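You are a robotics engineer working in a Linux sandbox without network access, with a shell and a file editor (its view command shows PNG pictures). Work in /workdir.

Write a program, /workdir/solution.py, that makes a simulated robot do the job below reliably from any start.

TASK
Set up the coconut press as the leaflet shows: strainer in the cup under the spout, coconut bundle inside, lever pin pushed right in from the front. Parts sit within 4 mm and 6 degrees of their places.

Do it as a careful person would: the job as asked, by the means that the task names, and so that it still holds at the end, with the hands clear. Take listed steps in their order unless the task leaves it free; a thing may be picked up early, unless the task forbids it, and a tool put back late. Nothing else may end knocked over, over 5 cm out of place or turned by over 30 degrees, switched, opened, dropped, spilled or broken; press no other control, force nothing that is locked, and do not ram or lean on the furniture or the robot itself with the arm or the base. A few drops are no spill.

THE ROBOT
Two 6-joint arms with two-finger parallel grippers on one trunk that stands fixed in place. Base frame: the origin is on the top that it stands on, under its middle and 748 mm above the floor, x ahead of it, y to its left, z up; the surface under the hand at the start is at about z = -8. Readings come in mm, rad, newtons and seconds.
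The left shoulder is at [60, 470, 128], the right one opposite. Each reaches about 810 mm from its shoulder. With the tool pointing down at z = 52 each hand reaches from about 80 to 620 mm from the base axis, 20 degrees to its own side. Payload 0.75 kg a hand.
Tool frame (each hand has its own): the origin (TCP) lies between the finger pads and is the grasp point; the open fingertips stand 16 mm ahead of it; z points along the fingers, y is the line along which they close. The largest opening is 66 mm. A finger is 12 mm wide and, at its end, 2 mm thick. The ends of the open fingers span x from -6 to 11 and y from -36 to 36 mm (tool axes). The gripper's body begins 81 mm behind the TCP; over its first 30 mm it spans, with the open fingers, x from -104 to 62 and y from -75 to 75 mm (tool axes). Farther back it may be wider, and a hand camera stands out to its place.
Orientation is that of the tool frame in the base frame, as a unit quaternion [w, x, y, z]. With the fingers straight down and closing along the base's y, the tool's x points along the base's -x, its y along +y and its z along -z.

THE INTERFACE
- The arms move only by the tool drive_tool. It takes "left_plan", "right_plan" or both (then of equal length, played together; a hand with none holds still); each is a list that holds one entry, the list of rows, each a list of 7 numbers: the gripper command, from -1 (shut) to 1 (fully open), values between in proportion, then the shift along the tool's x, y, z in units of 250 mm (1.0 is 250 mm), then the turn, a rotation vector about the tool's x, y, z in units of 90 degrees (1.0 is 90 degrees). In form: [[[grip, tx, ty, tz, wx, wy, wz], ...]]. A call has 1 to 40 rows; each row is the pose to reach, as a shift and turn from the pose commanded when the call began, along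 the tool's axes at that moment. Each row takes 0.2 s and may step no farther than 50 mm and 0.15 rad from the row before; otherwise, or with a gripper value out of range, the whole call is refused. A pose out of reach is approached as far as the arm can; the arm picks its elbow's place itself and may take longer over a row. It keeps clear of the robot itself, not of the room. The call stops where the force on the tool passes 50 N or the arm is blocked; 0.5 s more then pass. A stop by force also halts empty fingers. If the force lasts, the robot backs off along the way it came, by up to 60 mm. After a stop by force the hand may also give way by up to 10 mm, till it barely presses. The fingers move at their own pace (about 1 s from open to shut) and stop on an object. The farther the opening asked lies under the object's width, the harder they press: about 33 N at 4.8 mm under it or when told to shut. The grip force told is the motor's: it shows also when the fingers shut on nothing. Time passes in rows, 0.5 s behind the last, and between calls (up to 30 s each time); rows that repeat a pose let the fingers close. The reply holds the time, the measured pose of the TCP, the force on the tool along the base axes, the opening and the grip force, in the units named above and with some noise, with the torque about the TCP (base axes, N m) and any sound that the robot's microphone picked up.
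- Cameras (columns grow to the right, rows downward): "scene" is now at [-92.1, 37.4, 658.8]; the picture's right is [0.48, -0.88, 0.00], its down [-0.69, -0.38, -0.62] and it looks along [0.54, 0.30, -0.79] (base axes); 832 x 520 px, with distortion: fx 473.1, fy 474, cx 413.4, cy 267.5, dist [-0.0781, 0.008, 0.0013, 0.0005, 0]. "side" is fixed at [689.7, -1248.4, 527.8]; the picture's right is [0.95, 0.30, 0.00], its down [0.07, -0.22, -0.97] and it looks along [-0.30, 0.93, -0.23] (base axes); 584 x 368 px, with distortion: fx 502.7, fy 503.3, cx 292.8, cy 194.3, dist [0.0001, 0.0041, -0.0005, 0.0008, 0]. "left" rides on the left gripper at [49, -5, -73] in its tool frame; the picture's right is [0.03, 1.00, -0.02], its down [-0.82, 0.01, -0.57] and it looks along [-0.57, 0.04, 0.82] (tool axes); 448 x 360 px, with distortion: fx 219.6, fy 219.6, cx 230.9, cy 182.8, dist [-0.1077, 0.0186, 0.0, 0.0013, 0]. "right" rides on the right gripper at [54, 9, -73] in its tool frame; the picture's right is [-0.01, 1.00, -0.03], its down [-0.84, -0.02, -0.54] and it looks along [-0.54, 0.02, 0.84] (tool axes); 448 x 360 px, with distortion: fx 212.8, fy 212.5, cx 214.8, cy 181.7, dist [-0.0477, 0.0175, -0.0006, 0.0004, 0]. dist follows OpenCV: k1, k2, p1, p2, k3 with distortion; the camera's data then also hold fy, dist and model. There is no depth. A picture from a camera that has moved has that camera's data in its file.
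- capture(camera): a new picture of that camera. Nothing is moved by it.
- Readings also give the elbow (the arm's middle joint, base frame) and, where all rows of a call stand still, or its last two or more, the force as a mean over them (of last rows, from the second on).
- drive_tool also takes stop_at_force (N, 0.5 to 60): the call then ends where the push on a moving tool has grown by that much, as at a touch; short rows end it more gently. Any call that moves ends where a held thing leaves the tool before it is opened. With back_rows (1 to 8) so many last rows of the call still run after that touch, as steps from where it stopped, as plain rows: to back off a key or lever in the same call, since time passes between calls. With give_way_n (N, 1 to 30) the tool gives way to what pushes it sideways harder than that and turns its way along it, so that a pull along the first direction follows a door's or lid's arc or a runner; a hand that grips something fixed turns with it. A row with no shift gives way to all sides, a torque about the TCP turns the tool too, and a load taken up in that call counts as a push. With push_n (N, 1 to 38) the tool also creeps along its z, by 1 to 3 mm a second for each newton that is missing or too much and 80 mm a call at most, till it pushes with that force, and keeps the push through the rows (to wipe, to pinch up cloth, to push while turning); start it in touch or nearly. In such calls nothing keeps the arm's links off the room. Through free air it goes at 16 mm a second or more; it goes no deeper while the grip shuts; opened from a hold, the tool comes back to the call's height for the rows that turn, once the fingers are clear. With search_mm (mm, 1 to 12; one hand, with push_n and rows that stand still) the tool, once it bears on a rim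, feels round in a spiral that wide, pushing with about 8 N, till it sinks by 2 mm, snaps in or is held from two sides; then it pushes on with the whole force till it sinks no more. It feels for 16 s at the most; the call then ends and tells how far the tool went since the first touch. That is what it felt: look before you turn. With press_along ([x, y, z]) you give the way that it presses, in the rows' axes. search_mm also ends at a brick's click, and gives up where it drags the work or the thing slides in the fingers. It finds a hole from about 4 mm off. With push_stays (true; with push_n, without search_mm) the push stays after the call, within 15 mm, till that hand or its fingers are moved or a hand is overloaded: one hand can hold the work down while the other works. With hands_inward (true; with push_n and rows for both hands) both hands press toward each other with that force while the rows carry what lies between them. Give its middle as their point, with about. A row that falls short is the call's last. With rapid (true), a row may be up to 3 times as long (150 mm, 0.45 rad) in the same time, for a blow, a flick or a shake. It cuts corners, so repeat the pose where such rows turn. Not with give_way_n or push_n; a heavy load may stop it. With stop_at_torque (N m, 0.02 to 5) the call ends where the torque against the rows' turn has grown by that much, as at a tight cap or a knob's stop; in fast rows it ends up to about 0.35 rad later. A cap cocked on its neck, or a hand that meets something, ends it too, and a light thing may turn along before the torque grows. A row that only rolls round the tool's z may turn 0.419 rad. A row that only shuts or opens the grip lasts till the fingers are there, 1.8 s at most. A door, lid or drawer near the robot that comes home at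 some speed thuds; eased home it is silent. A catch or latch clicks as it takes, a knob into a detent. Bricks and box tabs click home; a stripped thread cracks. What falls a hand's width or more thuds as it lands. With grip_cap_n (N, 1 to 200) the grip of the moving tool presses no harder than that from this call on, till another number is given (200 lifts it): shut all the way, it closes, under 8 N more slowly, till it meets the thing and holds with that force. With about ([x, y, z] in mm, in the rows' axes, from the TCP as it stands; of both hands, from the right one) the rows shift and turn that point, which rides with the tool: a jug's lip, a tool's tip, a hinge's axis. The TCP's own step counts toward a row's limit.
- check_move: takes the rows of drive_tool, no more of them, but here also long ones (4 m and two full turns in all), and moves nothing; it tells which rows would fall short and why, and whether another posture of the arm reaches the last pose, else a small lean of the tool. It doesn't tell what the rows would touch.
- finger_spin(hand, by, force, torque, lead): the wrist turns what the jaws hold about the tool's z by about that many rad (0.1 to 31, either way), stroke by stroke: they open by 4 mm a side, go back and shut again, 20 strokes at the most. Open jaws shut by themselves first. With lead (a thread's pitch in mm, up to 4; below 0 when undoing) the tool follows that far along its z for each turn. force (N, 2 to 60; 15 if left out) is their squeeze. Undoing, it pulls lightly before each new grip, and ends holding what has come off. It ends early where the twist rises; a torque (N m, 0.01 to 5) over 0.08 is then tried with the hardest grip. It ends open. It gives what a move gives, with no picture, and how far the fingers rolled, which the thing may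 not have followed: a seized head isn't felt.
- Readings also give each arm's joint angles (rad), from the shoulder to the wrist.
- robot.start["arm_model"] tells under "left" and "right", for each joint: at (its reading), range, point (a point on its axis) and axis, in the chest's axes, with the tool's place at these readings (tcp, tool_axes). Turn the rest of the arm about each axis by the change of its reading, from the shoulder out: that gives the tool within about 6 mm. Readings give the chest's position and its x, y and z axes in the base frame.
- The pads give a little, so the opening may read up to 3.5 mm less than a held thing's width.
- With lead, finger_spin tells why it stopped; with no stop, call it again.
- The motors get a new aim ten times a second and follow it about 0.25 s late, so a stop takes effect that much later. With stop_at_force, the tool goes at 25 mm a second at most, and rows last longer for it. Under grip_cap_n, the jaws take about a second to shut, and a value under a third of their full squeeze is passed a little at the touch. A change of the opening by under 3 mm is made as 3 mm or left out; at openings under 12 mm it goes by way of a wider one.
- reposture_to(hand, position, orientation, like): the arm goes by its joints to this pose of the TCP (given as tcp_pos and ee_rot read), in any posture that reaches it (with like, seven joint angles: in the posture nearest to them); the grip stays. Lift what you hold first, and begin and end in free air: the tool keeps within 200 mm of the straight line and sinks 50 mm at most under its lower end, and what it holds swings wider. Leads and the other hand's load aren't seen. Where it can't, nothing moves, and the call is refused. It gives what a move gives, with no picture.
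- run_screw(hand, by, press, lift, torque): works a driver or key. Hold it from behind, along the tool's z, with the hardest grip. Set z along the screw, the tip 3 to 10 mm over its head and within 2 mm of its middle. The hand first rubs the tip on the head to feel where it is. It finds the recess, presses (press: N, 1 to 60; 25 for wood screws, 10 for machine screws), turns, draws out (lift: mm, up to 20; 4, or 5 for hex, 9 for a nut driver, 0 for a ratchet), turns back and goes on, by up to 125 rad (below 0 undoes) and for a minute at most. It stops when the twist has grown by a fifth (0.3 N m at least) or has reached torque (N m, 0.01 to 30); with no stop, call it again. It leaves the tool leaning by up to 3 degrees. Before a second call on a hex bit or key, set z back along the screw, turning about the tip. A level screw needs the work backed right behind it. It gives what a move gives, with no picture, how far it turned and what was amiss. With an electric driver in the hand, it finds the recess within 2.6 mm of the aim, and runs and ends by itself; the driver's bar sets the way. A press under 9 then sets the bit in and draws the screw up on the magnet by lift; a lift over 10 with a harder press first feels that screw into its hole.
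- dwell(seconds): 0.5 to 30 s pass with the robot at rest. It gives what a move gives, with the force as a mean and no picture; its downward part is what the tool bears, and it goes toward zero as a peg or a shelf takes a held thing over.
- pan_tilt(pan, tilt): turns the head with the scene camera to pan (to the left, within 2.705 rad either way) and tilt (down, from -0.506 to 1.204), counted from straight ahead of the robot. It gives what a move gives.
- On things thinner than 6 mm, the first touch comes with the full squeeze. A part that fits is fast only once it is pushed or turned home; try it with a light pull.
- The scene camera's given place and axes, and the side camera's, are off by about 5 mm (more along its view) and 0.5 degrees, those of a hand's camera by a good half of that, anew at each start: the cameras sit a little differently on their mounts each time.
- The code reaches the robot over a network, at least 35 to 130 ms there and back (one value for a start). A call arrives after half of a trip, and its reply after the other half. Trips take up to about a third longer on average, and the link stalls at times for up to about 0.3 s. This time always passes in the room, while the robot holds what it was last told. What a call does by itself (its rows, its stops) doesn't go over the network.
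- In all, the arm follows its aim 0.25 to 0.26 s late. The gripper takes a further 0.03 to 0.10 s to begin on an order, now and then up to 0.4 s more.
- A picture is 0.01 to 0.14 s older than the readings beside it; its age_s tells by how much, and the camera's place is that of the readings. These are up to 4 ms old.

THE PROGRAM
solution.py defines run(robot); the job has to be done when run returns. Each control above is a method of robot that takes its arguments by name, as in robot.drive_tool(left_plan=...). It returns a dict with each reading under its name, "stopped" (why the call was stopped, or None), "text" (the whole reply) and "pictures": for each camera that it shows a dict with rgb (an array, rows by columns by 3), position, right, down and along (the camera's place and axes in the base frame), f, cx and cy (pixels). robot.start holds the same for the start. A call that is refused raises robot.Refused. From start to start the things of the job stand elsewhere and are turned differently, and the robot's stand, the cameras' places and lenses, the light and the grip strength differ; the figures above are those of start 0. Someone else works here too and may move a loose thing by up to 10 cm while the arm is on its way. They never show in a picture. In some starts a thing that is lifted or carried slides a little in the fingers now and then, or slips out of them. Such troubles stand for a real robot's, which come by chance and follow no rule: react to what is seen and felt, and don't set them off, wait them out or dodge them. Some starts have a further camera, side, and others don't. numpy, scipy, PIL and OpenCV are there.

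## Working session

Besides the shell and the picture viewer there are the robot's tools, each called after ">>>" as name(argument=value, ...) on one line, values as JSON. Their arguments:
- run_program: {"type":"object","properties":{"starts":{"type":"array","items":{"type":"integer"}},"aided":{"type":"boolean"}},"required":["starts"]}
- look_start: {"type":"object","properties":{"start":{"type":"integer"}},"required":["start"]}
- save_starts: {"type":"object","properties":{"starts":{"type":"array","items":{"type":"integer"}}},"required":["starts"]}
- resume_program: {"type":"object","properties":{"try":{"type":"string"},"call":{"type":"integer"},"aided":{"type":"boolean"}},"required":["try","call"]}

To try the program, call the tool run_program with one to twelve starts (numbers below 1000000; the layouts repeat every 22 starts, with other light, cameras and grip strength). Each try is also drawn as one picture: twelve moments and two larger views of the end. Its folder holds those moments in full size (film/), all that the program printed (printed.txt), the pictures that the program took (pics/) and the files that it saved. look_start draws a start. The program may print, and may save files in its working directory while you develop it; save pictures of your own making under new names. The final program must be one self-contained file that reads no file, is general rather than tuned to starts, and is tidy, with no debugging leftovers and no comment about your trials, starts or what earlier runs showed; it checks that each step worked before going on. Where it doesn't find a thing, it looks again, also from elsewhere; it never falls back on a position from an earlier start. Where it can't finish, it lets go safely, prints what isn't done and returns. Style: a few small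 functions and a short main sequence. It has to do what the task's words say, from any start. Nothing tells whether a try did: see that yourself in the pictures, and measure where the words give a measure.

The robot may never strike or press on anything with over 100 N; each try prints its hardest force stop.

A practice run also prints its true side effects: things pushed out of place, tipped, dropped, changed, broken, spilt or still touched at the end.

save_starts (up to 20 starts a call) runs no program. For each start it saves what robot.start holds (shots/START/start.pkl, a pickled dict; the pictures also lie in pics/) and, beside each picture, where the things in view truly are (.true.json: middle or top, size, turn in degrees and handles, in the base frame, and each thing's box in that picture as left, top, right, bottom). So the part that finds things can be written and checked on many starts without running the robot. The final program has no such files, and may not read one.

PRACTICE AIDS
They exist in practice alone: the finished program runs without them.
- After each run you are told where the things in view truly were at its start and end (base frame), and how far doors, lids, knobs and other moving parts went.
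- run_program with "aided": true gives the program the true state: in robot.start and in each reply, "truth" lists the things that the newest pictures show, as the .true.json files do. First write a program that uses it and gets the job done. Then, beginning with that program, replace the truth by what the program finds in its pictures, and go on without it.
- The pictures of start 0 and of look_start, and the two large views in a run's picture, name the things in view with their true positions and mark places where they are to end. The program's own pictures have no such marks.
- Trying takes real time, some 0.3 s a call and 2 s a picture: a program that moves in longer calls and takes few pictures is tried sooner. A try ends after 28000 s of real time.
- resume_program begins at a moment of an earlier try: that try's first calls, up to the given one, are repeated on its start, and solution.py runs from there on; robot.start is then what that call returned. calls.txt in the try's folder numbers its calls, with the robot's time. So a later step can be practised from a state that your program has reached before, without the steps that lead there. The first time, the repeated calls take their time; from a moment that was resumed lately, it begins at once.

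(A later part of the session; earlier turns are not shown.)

```bash
cd /workdir && cat src/a_*.py src/b_*.py src/c_*.py
```

```text
import functools
import itertools
from typing import NamedTuple

import cv2
import numpy as np
from scipy import ndimage, sparse
from scipy.sparse.csgraph import connected_components
from scipy.spatial import ConvexHull
from scipy.spatial.transform import Rotation

inv, norm = np.linalg.inv, np.linalg.norm
RANDOM = np.random.default_rng(0)
UP = np.array([0, 0, 1.0])


# ---------------------------------------------------------------- poses and solids (mm, degrees)

def shift(x=0.0, y=0.0, z=0.0):
    pose = np.eye(4)
    pose[:3, 3] = x, y, z
    return pose


def turn(x=0.0, y=0.0, z=0.0):
    """The rotation by a rotation vector."""
    pose = np.eye(4)
    pose[:3, :3] = cv2.Rodrigues(np.radians([x, y, z], dtype=float))[0]
    return pose


def turn_of(pose):
    return Rotation.from_matrix(pose[:3, :3]).as_rotvec(degrees=True)


def nudged(pose, step):
    """The pose shifted by step[:3] and turned by step[3:6], along its own axes."""
    return pose @ shift(*step[:3]) @ turn(*step[3:6])


def step_between(start, end):
    relative = inv(start) @ end
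    return np.r_[relative[:3, 3], turn_of(relative)]


def carry(pose, points):
    return np.asarray(points, float) @ pose[:3, :3].T + pose[:3, 3]


def unit(vectors):
    return vectors / (norm(vectors, axis=-1, keepdims=True) + 1e-12)


def heading(vector):
    return np.degrees(np.arctan2(vector[1], vector[0]))


def tilt_of(pose):
    return np.degrees(np.arccos(np.clip(pose[2, 2], -1, 1)))


class Lathe:
    """A solid of revolution about the z axis of `at`; its (r, z) outline runs anticlockwise."""

    def __init__(self, outline, at=np.eye(4)):
        self.at, self.back = at, inv(at)
        self.corners = np.array(outline, float)
        self.sides = np.roll(self.corners, -1, 0) - self.corners
        self.normals = unit(self.sides[:, ::-1] * [1, -1])
        (_, self.low), (self.radius, self.high) = self.corners.min(0), self.corners.max(0)
        self.bore = min(r for r, z in outline if z == self.high)
        self.floor = max([z for r, z in outline if r < self.bore], default=-np.inf)
        angles = np.radians(np.arange(0, 360, 15))
        self.hull = carry(at, [(r * np.cos(a), r * np.sin(a), z) for r, z in outline for a in angles])

    def distance(self, points):
        """Signed distance to the enclosing cylinder, less the bore that is open at its top."""
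        p = carry(self.back, points)
        r, z = np.hypot(p[..., 0], p[..., 1]), p[..., 2]
        out, over = r - self.radius, np.maximum(z - self.high, self.low - z)
        whole = np.where((out > 0) & (over > 0), np.hypot(out, over), np.maximum(out, over))
        return np.maximum(whole, np.minimum(self.bore - r, z - self.floor))

    def hides(self, points, eye):
        p = carry(self.back, points)[:, None]
        ray = carry(self.back, eye) - p
        (r, z), (dr, dz) = self.corners.T, self.sides.T + [[0], [1e-3]]
        base, slope = r * dz + (p[..., 2] - z) * dr, ray[..., 2] * dr
        a = dz ** 2 * (ray[..., :2] ** 2).sum(-1) - slope ** 2 + 1e-12
        b = dz ** 2 * (ray * p)[..., :2].sum(-1) - base * slope
        square = b * b - a * (dz ** 2 * (p[..., :2] ** 2).sum(-1) - base ** 2)
        t = (np.sqrt(np.abs(square)) * [[[1]], [[-1]]] - b) / a
        hit = p + t[..., None] * ray
        along = (np.hypot(hit[..., 0], hit[..., 1]) - r) * dr + (hit[..., 2] - z) * dz
        on_side = (along > 0) & (along < dr ** 2 + dz ** 2) & ((base + slope * t) * dz > 0)
        return ((square >= 0) & (t > 0) & (t < 1) & on_side).any((0, 2))

    def edges(self, eye, pitch):
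        """Rims and silhouettes: points, tangents and outward directions."""
        eye = carry(self.back, eye)
        rows = []
        before = np.roll(self.normals, 1, 0)
        for (r, z), side, normal, last in zip(self.corners, self.sides, self.normals, before):
            if r > 0:
                angles = np.linspace(0, 2 * np.pi, max(12, int(2 * np.pi * r / pitch)), endpoint=False)
                sight = np.c_[eye[0] * np.cos(angles) + eye[1] * np.sin(angles) - r, eye[2] - z + 0 * angles]
                shown = (normal @ last < 0.85) | ((sight @ normal) * (sight @ last) < 0)
                rows += [(a, r, z, 0, 0, 1, *unit(normal + last)) for a in angles[shown]]
            facing = (normal[0] * r + normal[1] * (z - eye[2])) / (normal[0] * norm(eye[:2]) + 1e-9)
            if normal[0] > 0 and abs(facing) < 1:
                count = int(norm(side) / pitch + 0.5)
                for sign, k in itertools.product((1, -1), range(count)):
                    angle = np.arctan2(eye[1], eye[0]) + sign * np.arccos(facing)
                    rows.append((angle, *((r, z) + side * (k + 0.5) / count), *unit(side), 0, *normal))
        a, r, z, t_r, t_z, t_round, n_r, n_z = np.reshape(rows, (-1, 8)).T
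        c, s = np.cos(a), np.sin(a)
        tangents = np.c_[t_r * c - t_round * s, t_r * s + t_round * c, t_z]
        axes = self.at[:3, :3].T
        return carry(self.at, np.c_[r * c, r * s, z]), tangents @ axes, np.c_[n_r * c, n_r * s, n_z] @ axes


class Block:
    """The convex hull of some corners."""

    def __init__(self, corners):
        self.hull = np.array(corners, float)
        shell = ConvexHull(self.hull)
        normals = shell.equations[:, :3]
        self.planes = np.unique(shell.equations.round(6), axis=0)
        self.creases = [(*self.hull[np.delete(shell.simplices[i], k)], unit(normals[i] + normals[j]))
                        for i, row in enumerate(shell.neighbors) for k, j in enumerate(row)
                        if i < j and normals[i] @ normals[j] < 0.85]

    def heights(self, points):
        return points @ self.planes[:, :3].T + self.planes[:, 3]

    def distance(self, points):
        return self.heights(points).max(-1)

    def hides(self, points, eye):
        near = self.heights(points)
        drop = near - self.heights(eye) + 1e-12
        enter = np.where(drop > 0, near / drop, 0).max(1)
        leave = np.where(drop < 0, near / drop, 1).min(1)
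        return enter < leave

    def edges(self, eye, pitch):
        rows = []
        for a, b, outward in self.creases:
            count = int(norm(b - a) / pitch)
            rows += [(a + (b - a) * (k + 0.5) / count, unit(b - a), outward) for k in range(count)]
        return np.reshape(rows, (-1, 3, 3)).transpose(1, 0, 2)


def box(xs, ys, zs):
    return Block(list(itertools.product(xs, ys, zs)))


def rod(radius, low, high, at=np.eye(4)):
    return Lathe([(0, low), (radius, low), (radius, high), (0, high)], at)


# ---------------------------------------------------------------- the press and its parts, at nominal size

def marking(radius, at):
    return Lathe([(0, 0), (radius, 0), (0, 0.05)], at)


def hexagon(radius, xs):
    return Block([(x, radius * np.cos(a), radius * np.sin(a)) for x in xs for a in np.radians(range(0, 360, 60))])


SHAPES = {
    "press": [box((-145, 140), (-59.7, 59.7), (0, 21.5)), box((82.3, 132.2), (-11.7, 11.7), (21.5, 174)),
              Lathe([(28.1, 22), (31.3, 22), (31.3, 28.2), (28.1, 28.2)], shift(-98.3)),
              Lathe([(0, 22), (41, 22), (35.7, 28), (35.7, 70), (53.1, 84.3), (53.1, 99.2), (48.9, 99.2), (48.9, 92), (0, 92)]),
              box((105, 132.2), (-11.7, 11.7), (174, 204)), box((121.2, 132.2), (-11.7, 11.7), (204, 226)),
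              *[box((82.3, 132.2), (11.7 * k, 17.7 * k), (133.7, 232.8)) for k in (1, -1)],
              *[marking(4.5, shift(100.3, 17.8 * k, 218) @ turn(x=-90 * k)) for k in (1, -1)],
              *[marking(4.3, shift(x, y, 22.2)) for x in (-132.7, 127.7) for y in (-48, 48)]],
    "cup": [Lathe([(0, 0), (26.2, 0), (29.85, 48), (27.5, 48), (23.6, 3.7), (0, 3.7)])],
    "strainer": [Lathe([(0, 0), (23.6, 0), (26, 12), (29.85, 12), (29.85, 24), (26.9, 24), (20, 2), (0, 2)])],
    "pan": [Lathe([(0, 0), (46.15, 0), (46.15, 22), (43.5, 22), (43.5, 4), (0, 4)]), rod(4, 4, 10.5),
            box((-88, -45), (-8, 8), (0, 4)), *[box((-88, -45), (7.5 * k, 9.7 * k), (0, 13)) for k in (1, -1)]],
    "disc": [Lathe([(4.7, 0), (28.75, 1), (28.75, 11), (4.7, 11.5)])],
    "sleeve": [Lathe([(30.3, 0), (32.7, 0.3), (32.7, 74.6), (30.3, 74.6)])],
    "bundle": [Lathe([(0, 0), (17, 0), (22.7, 1.5), (25.3, 3.8), (26.8, 7), (27.6, 14), (27, 24), (25.6, 31.5), (24, 34.6),
                      (21.5, 36.7), (14, 38.8), (0, 39.5)]), marking(6.1, shift(z=40.3)), marking(8.1, shift(z=40.2))],
    "plunger": [Lathe([(0, 0), (28.6, 0.7), (28.6, 19.6), (0, 19.6)]), rod(15.8, 19.6, 54.8)],
    "lever": [box((60, 210), (-11, 11), (-13.8, 13.8)), rod(8.6, -75, 60, turn(y=90)),
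              *[marking(4.6, shift(190, 11 * k) @ turn(x=-90 * k)) for k in (1, -1)]],
    "pin": [hexagon(11, (-11.3, 13)), Lathe([(0, 13), (3.3, 13), (3.3, 54), (2, 58), (0, 58)], turn(y=90))],
    "bottle": [Lathe([(0, 0), (30, 0), (30, 135), (24, 158), (13, 176), (13, 180), (15, 180), (15, 202), (0, 202)])],
}
OVERHEAD = np.array([300.0, 200, 20000])


class Thing:
    """Some solids at a pose and a size."""

    def __init__(self, solids, pose=np.eye(4), size=1.0):
        self.solids, self.pose, self.size = solids, pose, size
        self.frame = pose @ np.diag([size, size, size, 1])
        self.back = inv(self.frame)
        self.hull = carry(self.frame, np.vstack([solid.hull for solid in solids]))

    @property
    def place(self):
        return self.pose[:3, 3]

    def wires(self):
        """Close points along all of its edges."""
        eye = carry(self.back, OVERHEAD)
        return np.vstack([self.hull, *[carry(self.frame, solid.edges(eye, 5)[0]) for solid in self.solids]])

    def at(self, pose, growth=0.0):
        return Thing(self.solids, pose, self.size * (1 + growth))

    def distance(self, points):
        local = carry(self.back, points)
        return self.size * np.min([solid.distance(local) for solid in self.solids], 0)

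    def hides(self, points, eye):
        return ~unhidden(carry(self.back, points), carry(self.back, eye), self.solids)

    def edges(self, eye, pitch):
        """The edges that the thing doesn't hide itself."""
        eye = carry(self.back, eye)
        points, tangents, outward = np.concatenate([solid.edges(eye, pitch) for solid in self.solids], 1)
        seen = unhidden(points + 0.3 * outward, eye, self.solids)
        return carry(self.frame, points[seen]), *np.array([tangents[seen], outward[seen]]) @ self.pose[:3, :3].T


# ---------------------------------------------------------------- the arms' kinematics

SHOULDERS = {"left": np.array([60.0, 470, 128]), "right": np.array([60.0, -470, 128])}
UPPER_ARM, FOREARM, WRIST_TO_TCP, CRANK = 305.94, 300.0, 200.0, 11.31
JOINT_RANGE = np.array([[-170, -98, 36, -100, 18, -164], [170, 66, 172, 100, 121, 164]])
JOINT_SIGNS = {"left": np.array([-1, 1, 1, -1, 1, -1]), "right": np.ones(6)}


def pointing(yaw, pitch=0.0, roll=0.0):
    """Fingers down, the camera facing along `yaw`; with `pitch` the fingertips lean that way too."""
    return turn(z=yaw) @ turn(x=roll) @ turn(y=180 - pitch)


def links(side, joints):
    """The frames of the upper arm, the forearm and the tool, each with z along it."""
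    waist, shoulder, elbow, roll, pitch, spin = joints
    upper = shift(*SHOULDERS[side]) @ turn(z=waist) @ turn(y=shoulder + CRANK)
    fore = upper @ shift(z=UPPER_ARM) @ turn(y=elbow - CRANK)
    return upper, fore, fore @ shift(z=FOREARM) @ turn(z=roll) @ turn(y=pitch) @ turn(z=spin) @ shift(z=WRIST_TO_TCP)


def joints_for(side, tool):
    """The joint angles for a tool pose; the arm is stretched straight if that is too far."""
    wrist = tool[:3, 3] - WRIST_TO_TCP * tool[:3, 2] - SHOULDERS[side]
    bend = np.arccos(np.clip((wrist @ wrist - UPPER_ARM ** 2 - FOREARM ** 2) / (2 * UPPER_ARM * FOREARM), -1, 1))
    lean = heading([wrist[2], norm(wrist[:2])]) - heading([UPPER_ARM + FOREARM * np.cos(bend), FOREARM * np.sin(bend)])
    waist, bend = heading(wrist), np.degrees(bend)
    m = (turn(z=waist) @ turn(y=lean + bend)).T @ tool
    return np.array([waist, lean - CRANK, bend + CRANK, heading(m[:, 2]), tilt_of(m), heading([-m[2, 0], m[2, 1]])])


def sag(joints):
    """How far the joints give under the arm's weight."""
    upper, fore = np.sin(np.radians([joints[1] + CRANK, joints[1] + joints[2]]))
    return np.array([0, 0.7 * upper + 0.55 * fore, 0.3 * fore, 0, 0, 0])


def play(joints):
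    """How far the joints trail their aim for friction."""
    return np.array([0.12, 0.1 + 0.6 * abs(sag(joints)[1]), 0.38, 0.15, 0.15, 0.12])


def finger(sections):
    return Block([(x, y, z) for z, xs, ys in sections for x in xs for y in ys])


FINGERTIP = finger([(16, (-1.5, 8.4), (0, 1)), (-14, (-11.8, 14.1), (2.8, 15.7))])
FINGER = finger([(16.5, (-3, 10), (-0.5, 2.5)), (-47, (-31, 32), (5, 28)), (-62, (-31, 32), (6, 30))])
PAD = np.array([3.5, 0, 11])
PALM = [box((-33, 33), (-75, 75), (-103, -64)), box((-27, 27), (-24, 24), (-140, -103)),
        box((-104, -52), (-23, 23), (-150, -96)), box((-60, -27), (-12, 12), (-145, -110)),
        box((33, 68), (-18, 18), (-95, -66))]
ARM = [(0, 40, 0, UPPER_ARM), (1, 25, 0, 150), (1, 48, 150, FOREARM + 10), (2, 42, -WRIST_TO_TCP, -150)]


def fingers(tool, width, shape=FINGER):
    return [Block(carry(tool, (shape.hull + [0, width / 2, 0]) * [1, sign, 1])) for sign in (1, -1)]


def arm_solids(frames):
    return [Thing(PALM, frames[2])] + [rod(*measures, frames[k]) for k, *measures in ARM]
```

```bash
cd /workdir && cat src/d_*.py src/e_*.py src/f_*.py
```

```text
# ---------------------------------------------------------------- pictures

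class View:
    """One picture, with the pose that the robot tells for it and the calibrated pose."""

    def __init__(self, camera, picture, joints):
        self.camera, self.joints = camera, joints
        self.rgb = np.asarray(picture["rgb"])
        self.image = cv2.GaussianBlur(self.rgb.astype(np.float32), (0, 0), 0.6)
        self.focal = np.array([picture["f"], picture.get("fy", picture["f"])])
        self.centre = np.array([picture["cx"], picture["cy"]])
        self.distortion = np.array(picture.get("dist", np.zeros(5)), float)
        self.told = shift(*picture["position"])
        self.told[:3, :3] = Rotation.from_matrix(np.c_[picture["right"], picture["down"], picture["along"]]).as_matrix()
        self.pose = self.told
        self.robot_solids = []

    @property
    def eye(self):
        return self.pose[:3, 3]

    def project(self, points):
        """Pixels of points, and whether they lie within the picture."""
        local = (points - self.eye) @ self.pose[:3, :3]
        depth = np.maximum(local[..., 2], 1)
        x, y = np.clip(local[..., 0] / depth, -2, 2), np.clip(local[..., 1] / depth, -2, 2)
        k1, k2, p1, p2, k3 = self.distortion
        rr = x * x + y * y
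        gain = 1 + rr * (k1 + rr * (k2 + rr * k3)) + 2 * (p1 * y + p2 * x)
        pixels = np.stack([x * gain + p2 * rr, y * gain + p1 * rr], -1) * self.focal + self.centre
        framed = ((pixels > 2) & (pixels < np.array(self.rgb.shape[1::-1]) - 3)).all(-1)
        return pixels, framed & (depth > 1) & (rr < 2.5)

    def sees(self, points, others=()):
        seen = self.project(points)[1]
        seen[seen] = unhidden(points[seen], self.eye, [*self.robot_solids, *others])
        return seen

    def sample(self, pixels, method=cv2.INTER_CUBIC):
        return cv2.remap(self.image, pixels.astype(np.float32), None, method, borderMode=cv2.BORDER_REPLICATE)

    def features(self):
        """SIFT features off the robot: their rays in the camera's axes, and their descriptors."""
        sift = cv2.SIFT_create(1500, contrastThreshold=0.008, enable_precise_upscale=True)
        keys, descriptors = sift.detectAndCompute(cv2.cvtColor(self.rgb, cv2.COLOR_RGB2GRAY), None)
        if not keys:
            return np.zeros((0, 3)), np.zeros((0, 128), np.float32)
        flat = (np.array([[key.pt] for key in keys]) - self.centre) / self.focal
        flat = cv2.undistortPointsIter(flat, np.eye(3), self.distortion, None, None, (3, 30, 1e-6))
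        rays = np.c_[flat[:, 0], np.ones(len(keys))]
        far = carry(self.pose, rays * (700 if self.camera == "scene" else 120))
        keep = self.sees(far)
        return rays[keep], np.sqrt(descriptors / descriptors.sum(1, keepdims=True))[keep]


def unhidden(points, eye, solids):
    free = np.ones(len(points), bool)
    rays = unit(points - eye)
    for solid in solids:
        middle = solid.hull.mean(0)
        near = free & (norm(np.cross(middle - eye, rays), axis=1) < norm(solid.hull - middle, axis=1).max())
        if near.any():
            free[near] = ~solid.hides(points[near], eye)
    return free


class Calibration:
    """The errors of the camera mounts, joints and arm bases, by bundle adjustment over some pictures."""

    FIRST = {"left": 0, "right": 15, "scene": 30}
    SPREAD = np.r_[np.tile(np.r_[[3] * 3, [0.3] * 3, 1.5, 1, 1, [3] * 3, 5, 5, 2], 2), 6, 6, 8, [0.5] * 12, 1000]

    def __init__(self):
        self.values, self.mounts = np.zeros(len(self.SPREAD)), {}
        self.views, self.features, self.pairs, self.points = [], [], [], np.zeros((0, 3))

    @property
    def table(self):
        return self.values[-1]

    def errors(self, camera, change=0.0):
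        """Those of the mount, the joints and the base."""
        return np.split(self.values[self.FIRST[camera]:][:15] + change, [6, 12])

    def correct(self, view, change=0.0):
        mount, offsets, base = self.errors(view.camera, change)
        if view.joints is None:
            return nudged(view.told, mount)
        told = self.mounts.setdefault(view.camera, inv(links(view.camera, view.joints)[2]) @ view.told)
        return shift(*base) @ links(view.camera, view.joints + offsets)[2] @ nudged(told, mount)

    def add(self, view):
        """Matches a picture's features with those of the earlier pictures."""
        rays, descriptors = view.features()
        firsts = np.cumsum([0] + [len(r) for r, _ in self.features])
        for other, (other_rays, other_descriptors), first in zip(self.views, self.features, firsts):
            if min(len(rays), len(other_rays)) < 20 or norm(view.eye - other.eye) < 15:
                continue
            unlike = 1 - descriptors @ other_descriptors.T
            best, two = unlike.argmin(1), np.partition(unlike, 1, axis=1)
            planes = np.cross(unit(rays) @ view.pose[:3, :3].T, unit(other_rays[best]) @ other.pose[:3, :3].T)
            mine = np.flatnonzero((two[:, 0] < 0.6 * two[:, 1]) & (unlike.argmin(0)[best] == np.arange(len(best)))
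                                  & (abs(planes @ unit(view.eye - other.eye)) < 0.25))
            if len(mine) >= 12:
                agree = cv2.findEssentialMat(rays[mine, :2], other_rays[best[mine], :2], np.eye(3), threshold=0.005)[1]
                if agree is not None and agree.sum() >= 12:
                    mine = mine[agree.ravel() > 0]
                    self.pairs += list(zip(firsts[-1] + mine, first + best[mine]))
        self.views.append(view)
        self.features.append((rays, descriptors))

    def tracks(self):
        """For each sighting of a feature seen thrice: its view, its point and its ray."""
        rays = np.vstack([r for r, _ in self.features])
        views = np.repeat(np.arange(len(self.views)), [len(r) for r, _ in self.features])
        graph = sparse.coo_matrix((np.ones(len(self.pairs)), tuple(np.transpose(self.pairs))), (len(rays),) * 2)
        labels = connected_components(graph, directed=False)[1]
        sightings = np.bincount(labels)
        distinct = np.bincount(np.unique(np.c_[labels, views], axis=0)[:, 0])
        keep = ((sightings >= 3) & (sightings == distinct))[labels]
        return views[keep], np.unique(labels[keep], return_inverse=True)[1], rays[keep]

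    def solve(self, tolerances):
        """One Gauss-Newton step for each tolerance (pixels); returns the median error."""
        which, point, rays = self.tracks()
        per_point = sparse.csr_matrix((np.ones(len(point)), (point, np.arange(len(point)))))
        focal = np.array([view.focal[0] for view in self.views])[which]

        def total(blocks):
            return (per_point @ blocks.reshape(len(point), -1)).reshape(-1, *blocks.shape[1:])

        weight = np.ones(len(point))
        for tolerance in tolerances:
            poses = np.array([view.pose for view in self.views])[which]
            axes, eyes = poses[:, :3, :3], poses[:, :3, 3]
            lines = axes @ unit(rays)[..., None]
            across = (np.eye(3) - lines * lines.mT) * weight[:, None, None]
            across += 1e-7 * np.eye(3) * weight[:, None, None]
            points = np.linalg.solve(total(across), total(across @ eyes[..., None]))[..., 0]
            local = ((points[point] - eyes)[:, None] @ axes)[:, 0]
            depth = np.maximum(local[:, 2], 30)
            error = (local[:, :2] / depth[:, None] - rays[:, :2]) * focal[:, None]
            trust = (local[:, 2] > 60) / (1 + (norm(error, axis=1) / tolerance) ** 2) / tolerance ** 2 + 1e-9
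            weight = trust * (focal / depth) ** 2
            lens = (np.eye(2, 3) - rays[:, :2, None] * [0, 0, 1]) * np.sqrt(weight)[:, None, None]
            by_values = np.concatenate([-lens, np.cross(lens, local[:, None])], 2) @ self.slopes()[which]
            by_point = lens @ axes.mT
            error = (error * np.sqrt(trust)[:, None])[..., None]
            self.step(points, by_values, error, total(by_point.mT @ by_point), total(by_point.mT @ by_values),
                      total(by_point.mT @ error), tolerance)
        miss = norm(error[..., 0], axis=1) / np.sqrt(trust)
        sure = np.linalg.eigvalsh(total(by_point.mT @ by_point))[:, 0] > 0.03
        self.points = points[sure & (per_point @ (miss > 1.2) == 0)]
        return np.median(miss)

    def slopes(self):
        """How each view's pose changes with the values (mm and radians, in its own axes)."""
        slopes = np.zeros((len(self.views), 6, len(self.values)))
        for slope, view in zip(slopes, self.views):
            for k, change in enumerate(np.eye(15) * 0.01, self.FIRST[view.camera]):
                slope[:, k] = step_between(view.pose, self.correct(view, change)) * 100
        slopes[:, 3:] *= np.pi / 180
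        return slopes

    def step(self, points, by_values, error, point_point, point_values, point_error, tolerance):
        """Eliminates the points from the normal equations; those near the table's top are held level."""
        heights = points[abs(points[:, 2] + 5) < 30, 2]
        if tolerance >= 1 and len(heights):
            self.values[-1] = np.median(heights)
        above = points[:, 2] - self.table
        level = (tolerance <= 1) * (abs(above) < 4) / (1 + above ** 2)
        point_point[:, 2, 2] += level
        point_values[:, 2, -1] -= level
        point_error[:, 2, 0] += level * above
        flat = by_values.reshape(-1, len(self.values))
        matrix = flat.T @ flat + np.diag(self.SPREAD ** -2.0)
        vector = flat.T @ error.ravel() + self.values / self.SPREAD ** 2
        matrix[-1, -1] += level.sum()
        vector[-1] -= level @ above
        share = point_values.mT @ inv(point_point + 1e-7 * np.eye(3))
        self.values -= np.linalg.solve(matrix - (share @ point_values).sum(0), vector - (share @ point_error).sum(0)[:, 0])
        for view in self.views:
            view.pose = self.correct(view)


# ---------------------------------------------------------------- fitting a thing's edges to pictures

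OFFSETS = np.arange(-160, 161) * 0.25


def edge_evidence(view, thing, others, pivot, reach):
    """For each visible edge point: where the picture has edges across it, and how it moves with the pose."""
    pitch = norm(thing.hull.mean(0) - view.eye) / view.focal[0] * 3
    points, tangents, _ = thing.edges(view.eye, max(pitch, min(np.ptp(thing.hull, axis=0).max(), reach) / 60))
    seen = view.sees(points, others) & (norm(points - pivot[:3, 3], axis=1) < reach)
    if seen.sum() < 5:
        return np.zeros((0, len(OFFSETS)), np.float32), np.zeros((0, 7))
    points, tangents = points[seen], tangents[seen]
    pixels = view.project(points)[0]
    along = unit(view.project(points + 0.1 * tangents)[0] - pixels)
    across = along[:, ::-1] * [1, -1]
    by_shift = np.stack([((view.project(points + 0.1 * axis)[0] - pixels) * across).sum(1) * 10 for axis in pivot[:3, :3].T], 1)
    arms = carry(inv(pivot), points)
    slopes = np.c_[by_shift, np.radians(np.cross(arms, by_shift)), (arms * by_shift).sum(1)]
    line = pixels[:, None] + OFFSETS[:, None] * across[:, None]
    before, middle, after = (view.sample(line + k * along[:, None]) for k in (-1.2, 0, 1.2))
    rise = norm(ndimage.correlate1d(before + middle + after, [-1, -1, 0, 0, 0, 1, 1], 1), axis=2) / 7.5
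    clean = np.maximum(rise - 0.5 * norm(after - before, axis=2) - 1, 0)
    return (rise == ndimage.maximum_filter1d(rise, 7, 1)) * clean / (clean + 4), slopes


def fit(thing, views, spread, others=(), pivot=None, reach=np.inf):
    """The thing moved onto its edges, and the share of them that the pictures confirm.

    `spread` tells how far it may be off: along and about the axes of `pivot`, and in relative size.
    Only the edges within `reach` of the pivot count.
    """
    spread = np.r_[spread, np.zeros(7 - len(spread))] + 1e-9
    pivot = thing.pose if pivot is None else pivot
    total, width, support = np.zeros(7), spread, 0.0
    for _ in range(3):
        peaks, slopes = map(np.vstack, zip(*[edge_evidence(view, thing, others, pivot, reach) for view in views]))
        if len(peaks) < 12:
            return thing, 0.0
        step, rows = np.zeros(7), np.arange(len(peaks), dtype=np.float32)
        trials = RANDOM.normal(size=(500, 7)) * width
        for _ in range(7):
            blur = np.clip(0.4 * (trials @ slopes[::5].T).std(0).mean(), 0.6, 2.5)
            ridge = cv2.GaussianBlur(peaks, (0, 1), 4 * blur) * 10 * blur
            columns = ((trials @ slopes.T - OFFSETS[0]) * 4).astype(np.float32)
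            shares = cv2.remap(np.minimum(ridge, 1).astype(np.float32), columns, rows + 0 * columns, cv2.INTER_LINEAR).mean(1)
            best = np.argsort(0.004 * (((total + trials) / spread) ** 2).sum(1) - shares)[:25]
            step, support = trials[best[:10]].mean(0), shares[best[0]]
            mixes = RANDOM.normal(size=(225, 25)) / 4.5
            trials = np.vstack([trials[best], step + mixes @ (trials[best] - step)])
        moved = nudged(pivot, step)
        thing, pivot = thing.at(moved @ inv(pivot) @ thing.pose, step[6]), moved
        total, width = total + step, width * 0.4
    return thing, support


def track(thing, views, spread, others, pivot=None):
    """A fit near the expected pose, unless the pictures clearly show the thing farther off."""
    near, far = (fit(thing, views, np.multiply(spread, factor), others, pivot) for factor in (1, 3))
    return far if far[1] > near[1] + 0.05 else near


# ---------------------------------------------------------------- finding things

# Log red/green, log blue/green and log green, less those of the table; the radius and height of that patch.
TINTS = {"press": (0.3, -0.05, -0.55, 30, 92), "cup": (-0.06, 0.15, -0.04, 24, 44), "strainer": (-0.53, -0.08, -0.2, 24, 22),
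         "pan": (-0.08, 0.22, 0.1, 35, 15), "disc": (0.14, -0.5, 0.1, 22, 12), "sleeve": (-0.03, 0.07, -0.9, 24, 75),
         "bundle": (-0.04, 0.18, 0.36, 19, 32), "plunger": (0.15, -0.3, -0.35, 15, 20), "lever": (0.65, 0, -0.42, 5, 0),
         "pin": (0.15, -0.85, -0.23, 7, 0), "bottle": (0.3, 0.8, -0.9, 10, 191)}
CELL, LAYER, LAYERS = 2.0, 5.0, 56


def tint_of(rgb):
    return np.log(np.maximum(rgb, 0) + 8) @ np.array([[1, 0, 0], [-1, -1, 1], [0, 1, 0]], np.float32)


class Relief:
    """How high some things stand over the cells of an area of the table."""

    def __init__(self, things, table, area):
        self.table, self.corner, self.counts = table, area[0], 5 * ((area[1] - area[0]) / CELL // 5).astype(int)
        self.cells = np.arange(self.counts.prod())
        self.places = np.c_[np.transpose(np.unravel_index(self.cells, self.counts)) * CELL + self.corner, table + 0 * self.cells]
        self.heights = np.zeros(len(self.cells), np.float32)
        for thing in things:
            self.add(thing)

    def add(self, thing):
        for piece in (Thing([solid], thing.pose, thing.size) for solid in thing.solids):
            low, high = piece.hull.min(0), piece.hull.max(0)
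            under = np.flatnonzero(((self.places > low - 1) & (self.places < high + 1))[:, :2].all(1))
            for height in np.linspace(low[2], high[2], 16) - self.table:
                covered = under[piece.distance(self.places[under] + height * UP) < 0.7]
                self.heights[covered] = np.maximum(self.heights[covered], height)

    def steps(self, offsets):
        return np.round(offsets[..., :2] / CELL).astype(int) @ [self.counts[1], 1]

    def under(self, points):
        return self.heights.take(self.steps(points[:, :2] - self.corner), mode="clip")

    def rests(self, cells, points):
        """How high the origin of some points is, over each cell, when they are let down onto the relief."""
        return np.max([self.heights.take(cells + self.steps(point), mode="clip") - np.float32(point[2]) for point in points], 0)


class Sweep:
    """Pictures laid onto level layers over the table: what lies in such a layer agrees between them."""

    def __init__(self, views, table_tints, relief):
        self.views, self.table_tints, self.relief, self.laid = views, table_tints, relief, set()
        self.edges = np.zeros((LAYERS, len(relief.cells), 3), np.complex64)
        self.tints = np.zeros(self.edges.shape, np.float32)

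    def lay(self, layer):
        """The mean tint, and the mean edge direction (at twice its angle) times the powers of the rays' slant."""
        counts, edges, tints, seen_by = self.relief.counts, 0, 0, 0.01
        grid = self.relief.places.reshape(*counts, 3)[2::5, 2::5] + layer * LAYER * UP
        for view in self.views:
            rays = view.eye - grid
            maps = view.project(grid)[0], rays[..., :2] / np.maximum(rays[..., 2:], 1), view.sees(grid.reshape(-1, 3))
            pixels, slant, seen = (cv2.resize(np.float32(m).reshape(*grid.shape[:2], -1), counts[::-1]) for m in maps)
            laid, slant = view.sample(pixels, cv2.INTER_LINEAR), slant[..., 0] - 1j * slant[..., 1]
            seen = (seen > 0.9) & (abs(slant) < 2.5)
            edge = ((cv2.Sobel(laid, -1, 0, 1) + 1j * cv2.Sobel(laid, -1, 1, 0)) ** 2) @ np.ones(3, np.float32)
            edge *= seen / (abs(edge) + 2500)
            edges, seen_by = edges + np.dstack([edge, edge * slant, edge * slant ** 2]), seen_by + seen[..., None]
            tints = tints + seen[..., None] * (tint_of(laid) - self.table_tints[view.camera])
        self.edges[layer], self.tints[layer] = (edges / (seen_by + 0.7)).reshape(-1, 3), (tints / seen_by).reshape(-1, 3)
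        self.laid.add(layer)

    def read(self, field, cells, heights):
        layers = np.clip(np.round(heights / LAYER), 0, LAYERS - 1).astype(int)
        for layer in set(range(layers.min(), layers.max() + 1)) - self.laid:
            self.lay(layer)
        return field.reshape(-1, 3).take(cells + layers * field.shape[1], 0, mode="clip")

    def agreement(self, cells, heights, points, tangents):
        """How well some edges match, with their origin at these heights over the cells."""
        total, chosen = np.zeros(len(cells)), RANDOM.permutation(len(points))[:60]
        for point, (x, y, z) in zip(points[chosen], tangents[chosen]):
            powers = np.complex64([(x - 1j * y) ** 2, -2 * z * (x - 1j * y), z ** 2])
            total -= np.einsum("ij,j", self.read(self.edges, cells + self.relief.steps(point), heights + point[2]), powers).real
        return total / max(len(chosen), 1)

    def likeness(self, name, height):
        """For each cell, how nearly the tint at this height is that of the thing."""
        *tint, radius, _ = TINTS[name]
        tints = self.read(self.tints, self.relief.cells, np.array(height)).reshape(*self.relief.counts, 3)
        return 0.3 / (1 + (((cv2.blur(tints, (radius, radius)).reshape(-1, 3) - tint) / [0.2, 0.45, 0.45]) ** 2).sum(1))

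    def standing(self, name, size):
        """Guesses at where a thing stands upright on the bare table."""
        thing = Thing(SHAPES[name], size=size)
        thing = thing.at(shift(z=-thing.hull[:, 2].min()))
        points, tangents, _ = thing.edges(OVERHEAD, 4)
        level = abs(tangents[:, 2]) < 0.3
        rings = level & (abs((points * tangents).sum(1)) < 0.01) & (name not in ("lever", "pin"))
        cells = self.relief.cells[self.relief.heights < 5]
        likeness = self.likeness(name, carry(thing.frame, TINTS[name][-1] * UP)[2])[cells]
        roundness = self.agreement(cells, 0, points[rings], tangents[rings])
        best = np.argsort(-likeness - roundness)[:3000]
        cells, likeness, scores, yaws = cells[best], likeness[best], roundness[best], np.zeros(len(best))
        points, tangents = points[level & ~rings], tangents[level & ~rings]
        if len(points) > 10:
            yaws = np.arange(0, 360, 250 / norm(points[:, :2], axis=1).max())
            turned = np.array([self.agreement(cells, 0, *carry(turn(z=yaw), [points, tangents])) for yaw in yaws])
            scores, yaws = (scores + turned.max(0)) / (1 + rings.any()), yaws[turned.argmax(0)]
        places = self.relief.places[cells]
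        return [Guess(thing.at(shift(*places[k]) @ turn(z=yaws[k]) @ thing.pose), scores[k], likeness[k])
                for k in peaks(scores + likeness, places, 4)]

    def tumbled(self, name, size, yaw):
        """Guesses at where a thing has come to lie, any way up and on anything."""
        heights = np.arange(10, LAYER * LAYERS, 10)
        above = heights[:, None] - self.relief.heights
        likeness = np.max([self.likeness(name, height) for height in heights] * ((above > -10) & (above < 80)), 0)
        cells = self.relief.cells[np.add(*np.unravel_index(self.relief.cells, self.relief.counts)) % 2 == 0]
        cells = cells[np.argsort(-likeness[cells])[:400 if TINTS[name][3] < 10 else 4000]]
        guesses = []
        for stance in stances(name, yaw):
            thing = Thing(SHAPES[name], stance @ shift(z=-0.6 * TINTS[name][-1]), size)
            rests = self.relief.rests(cells, thing.wires[::len(thing.wires) // 120 + 1])
            scores = self.agreement(cells, rests, *thing.edges(OVERHEAD, 5)[:2])
            for k in peaks(scores + likeness[cells], self.relief.places[cells], 2):
                place = self.relief.places[cells[k]] + rests[k] * UP
                guesses.append(Guess(thing.at(shift(*place) @ thing.pose), scores[k], likeness[cells[k]]))
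        marks = np.array([carry(guess.thing.pose, 30 * np.eye(3)).ravel() for guess in guesses])
        return [guesses[k] for k in peaks(np.array([guess.merit for guess in guesses]), marks, 8)]


class Guess(NamedTuple):
    thing: Thing
    support: float
    likeness: float

    @property
    def merit(self):
        return self.support + self.likeness


def peaks(scores, places, count):
    """Which are the best scores that lie apart from each other."""
    for _ in range(count):
        yield scores.argmax()
        scores = np.where(norm(places - places[scores.argmax()], axis=1) < 25, -1, scores)


def stances(name, yaw):
    """The ways that a part may be turned after a fall."""
    def leans(tilts):
        return [turn(z=way) @ turn(y=tilt) @ turn(z=-way) for tilt in tilts
                for way in np.linspace(0, 360, 1 + int(36 * np.sin(np.radians(tilt))), endpoint=False)]

    if name == "lever":
        yaws, tilts = range(-30, 31, 3), [turn(y=k * (2.5 + 0.7 * abs(k))) @ turn(x=roll) for k in range(-7, 8) for roll in (0, 90)]
    elif name == "pin":
        yaws, tilts = range(0, 360, 10), [turn(y=pitch) for pitch in (0, 10, -10, 22, -22, 36, -36, -90)]
    elif name == "pan":
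        yaws, tilts = range(-45, 46, 15), leans((0, 10, 20, 30, 40, 50, 180))
    else:
        yaws, tilts = [0], leans(range(0, 91 if name in ("disc", "sleeve") else 181, 10))
    return [turn(z=yaw + change) @ tilt for change in yaws for tilt in tilts]
```

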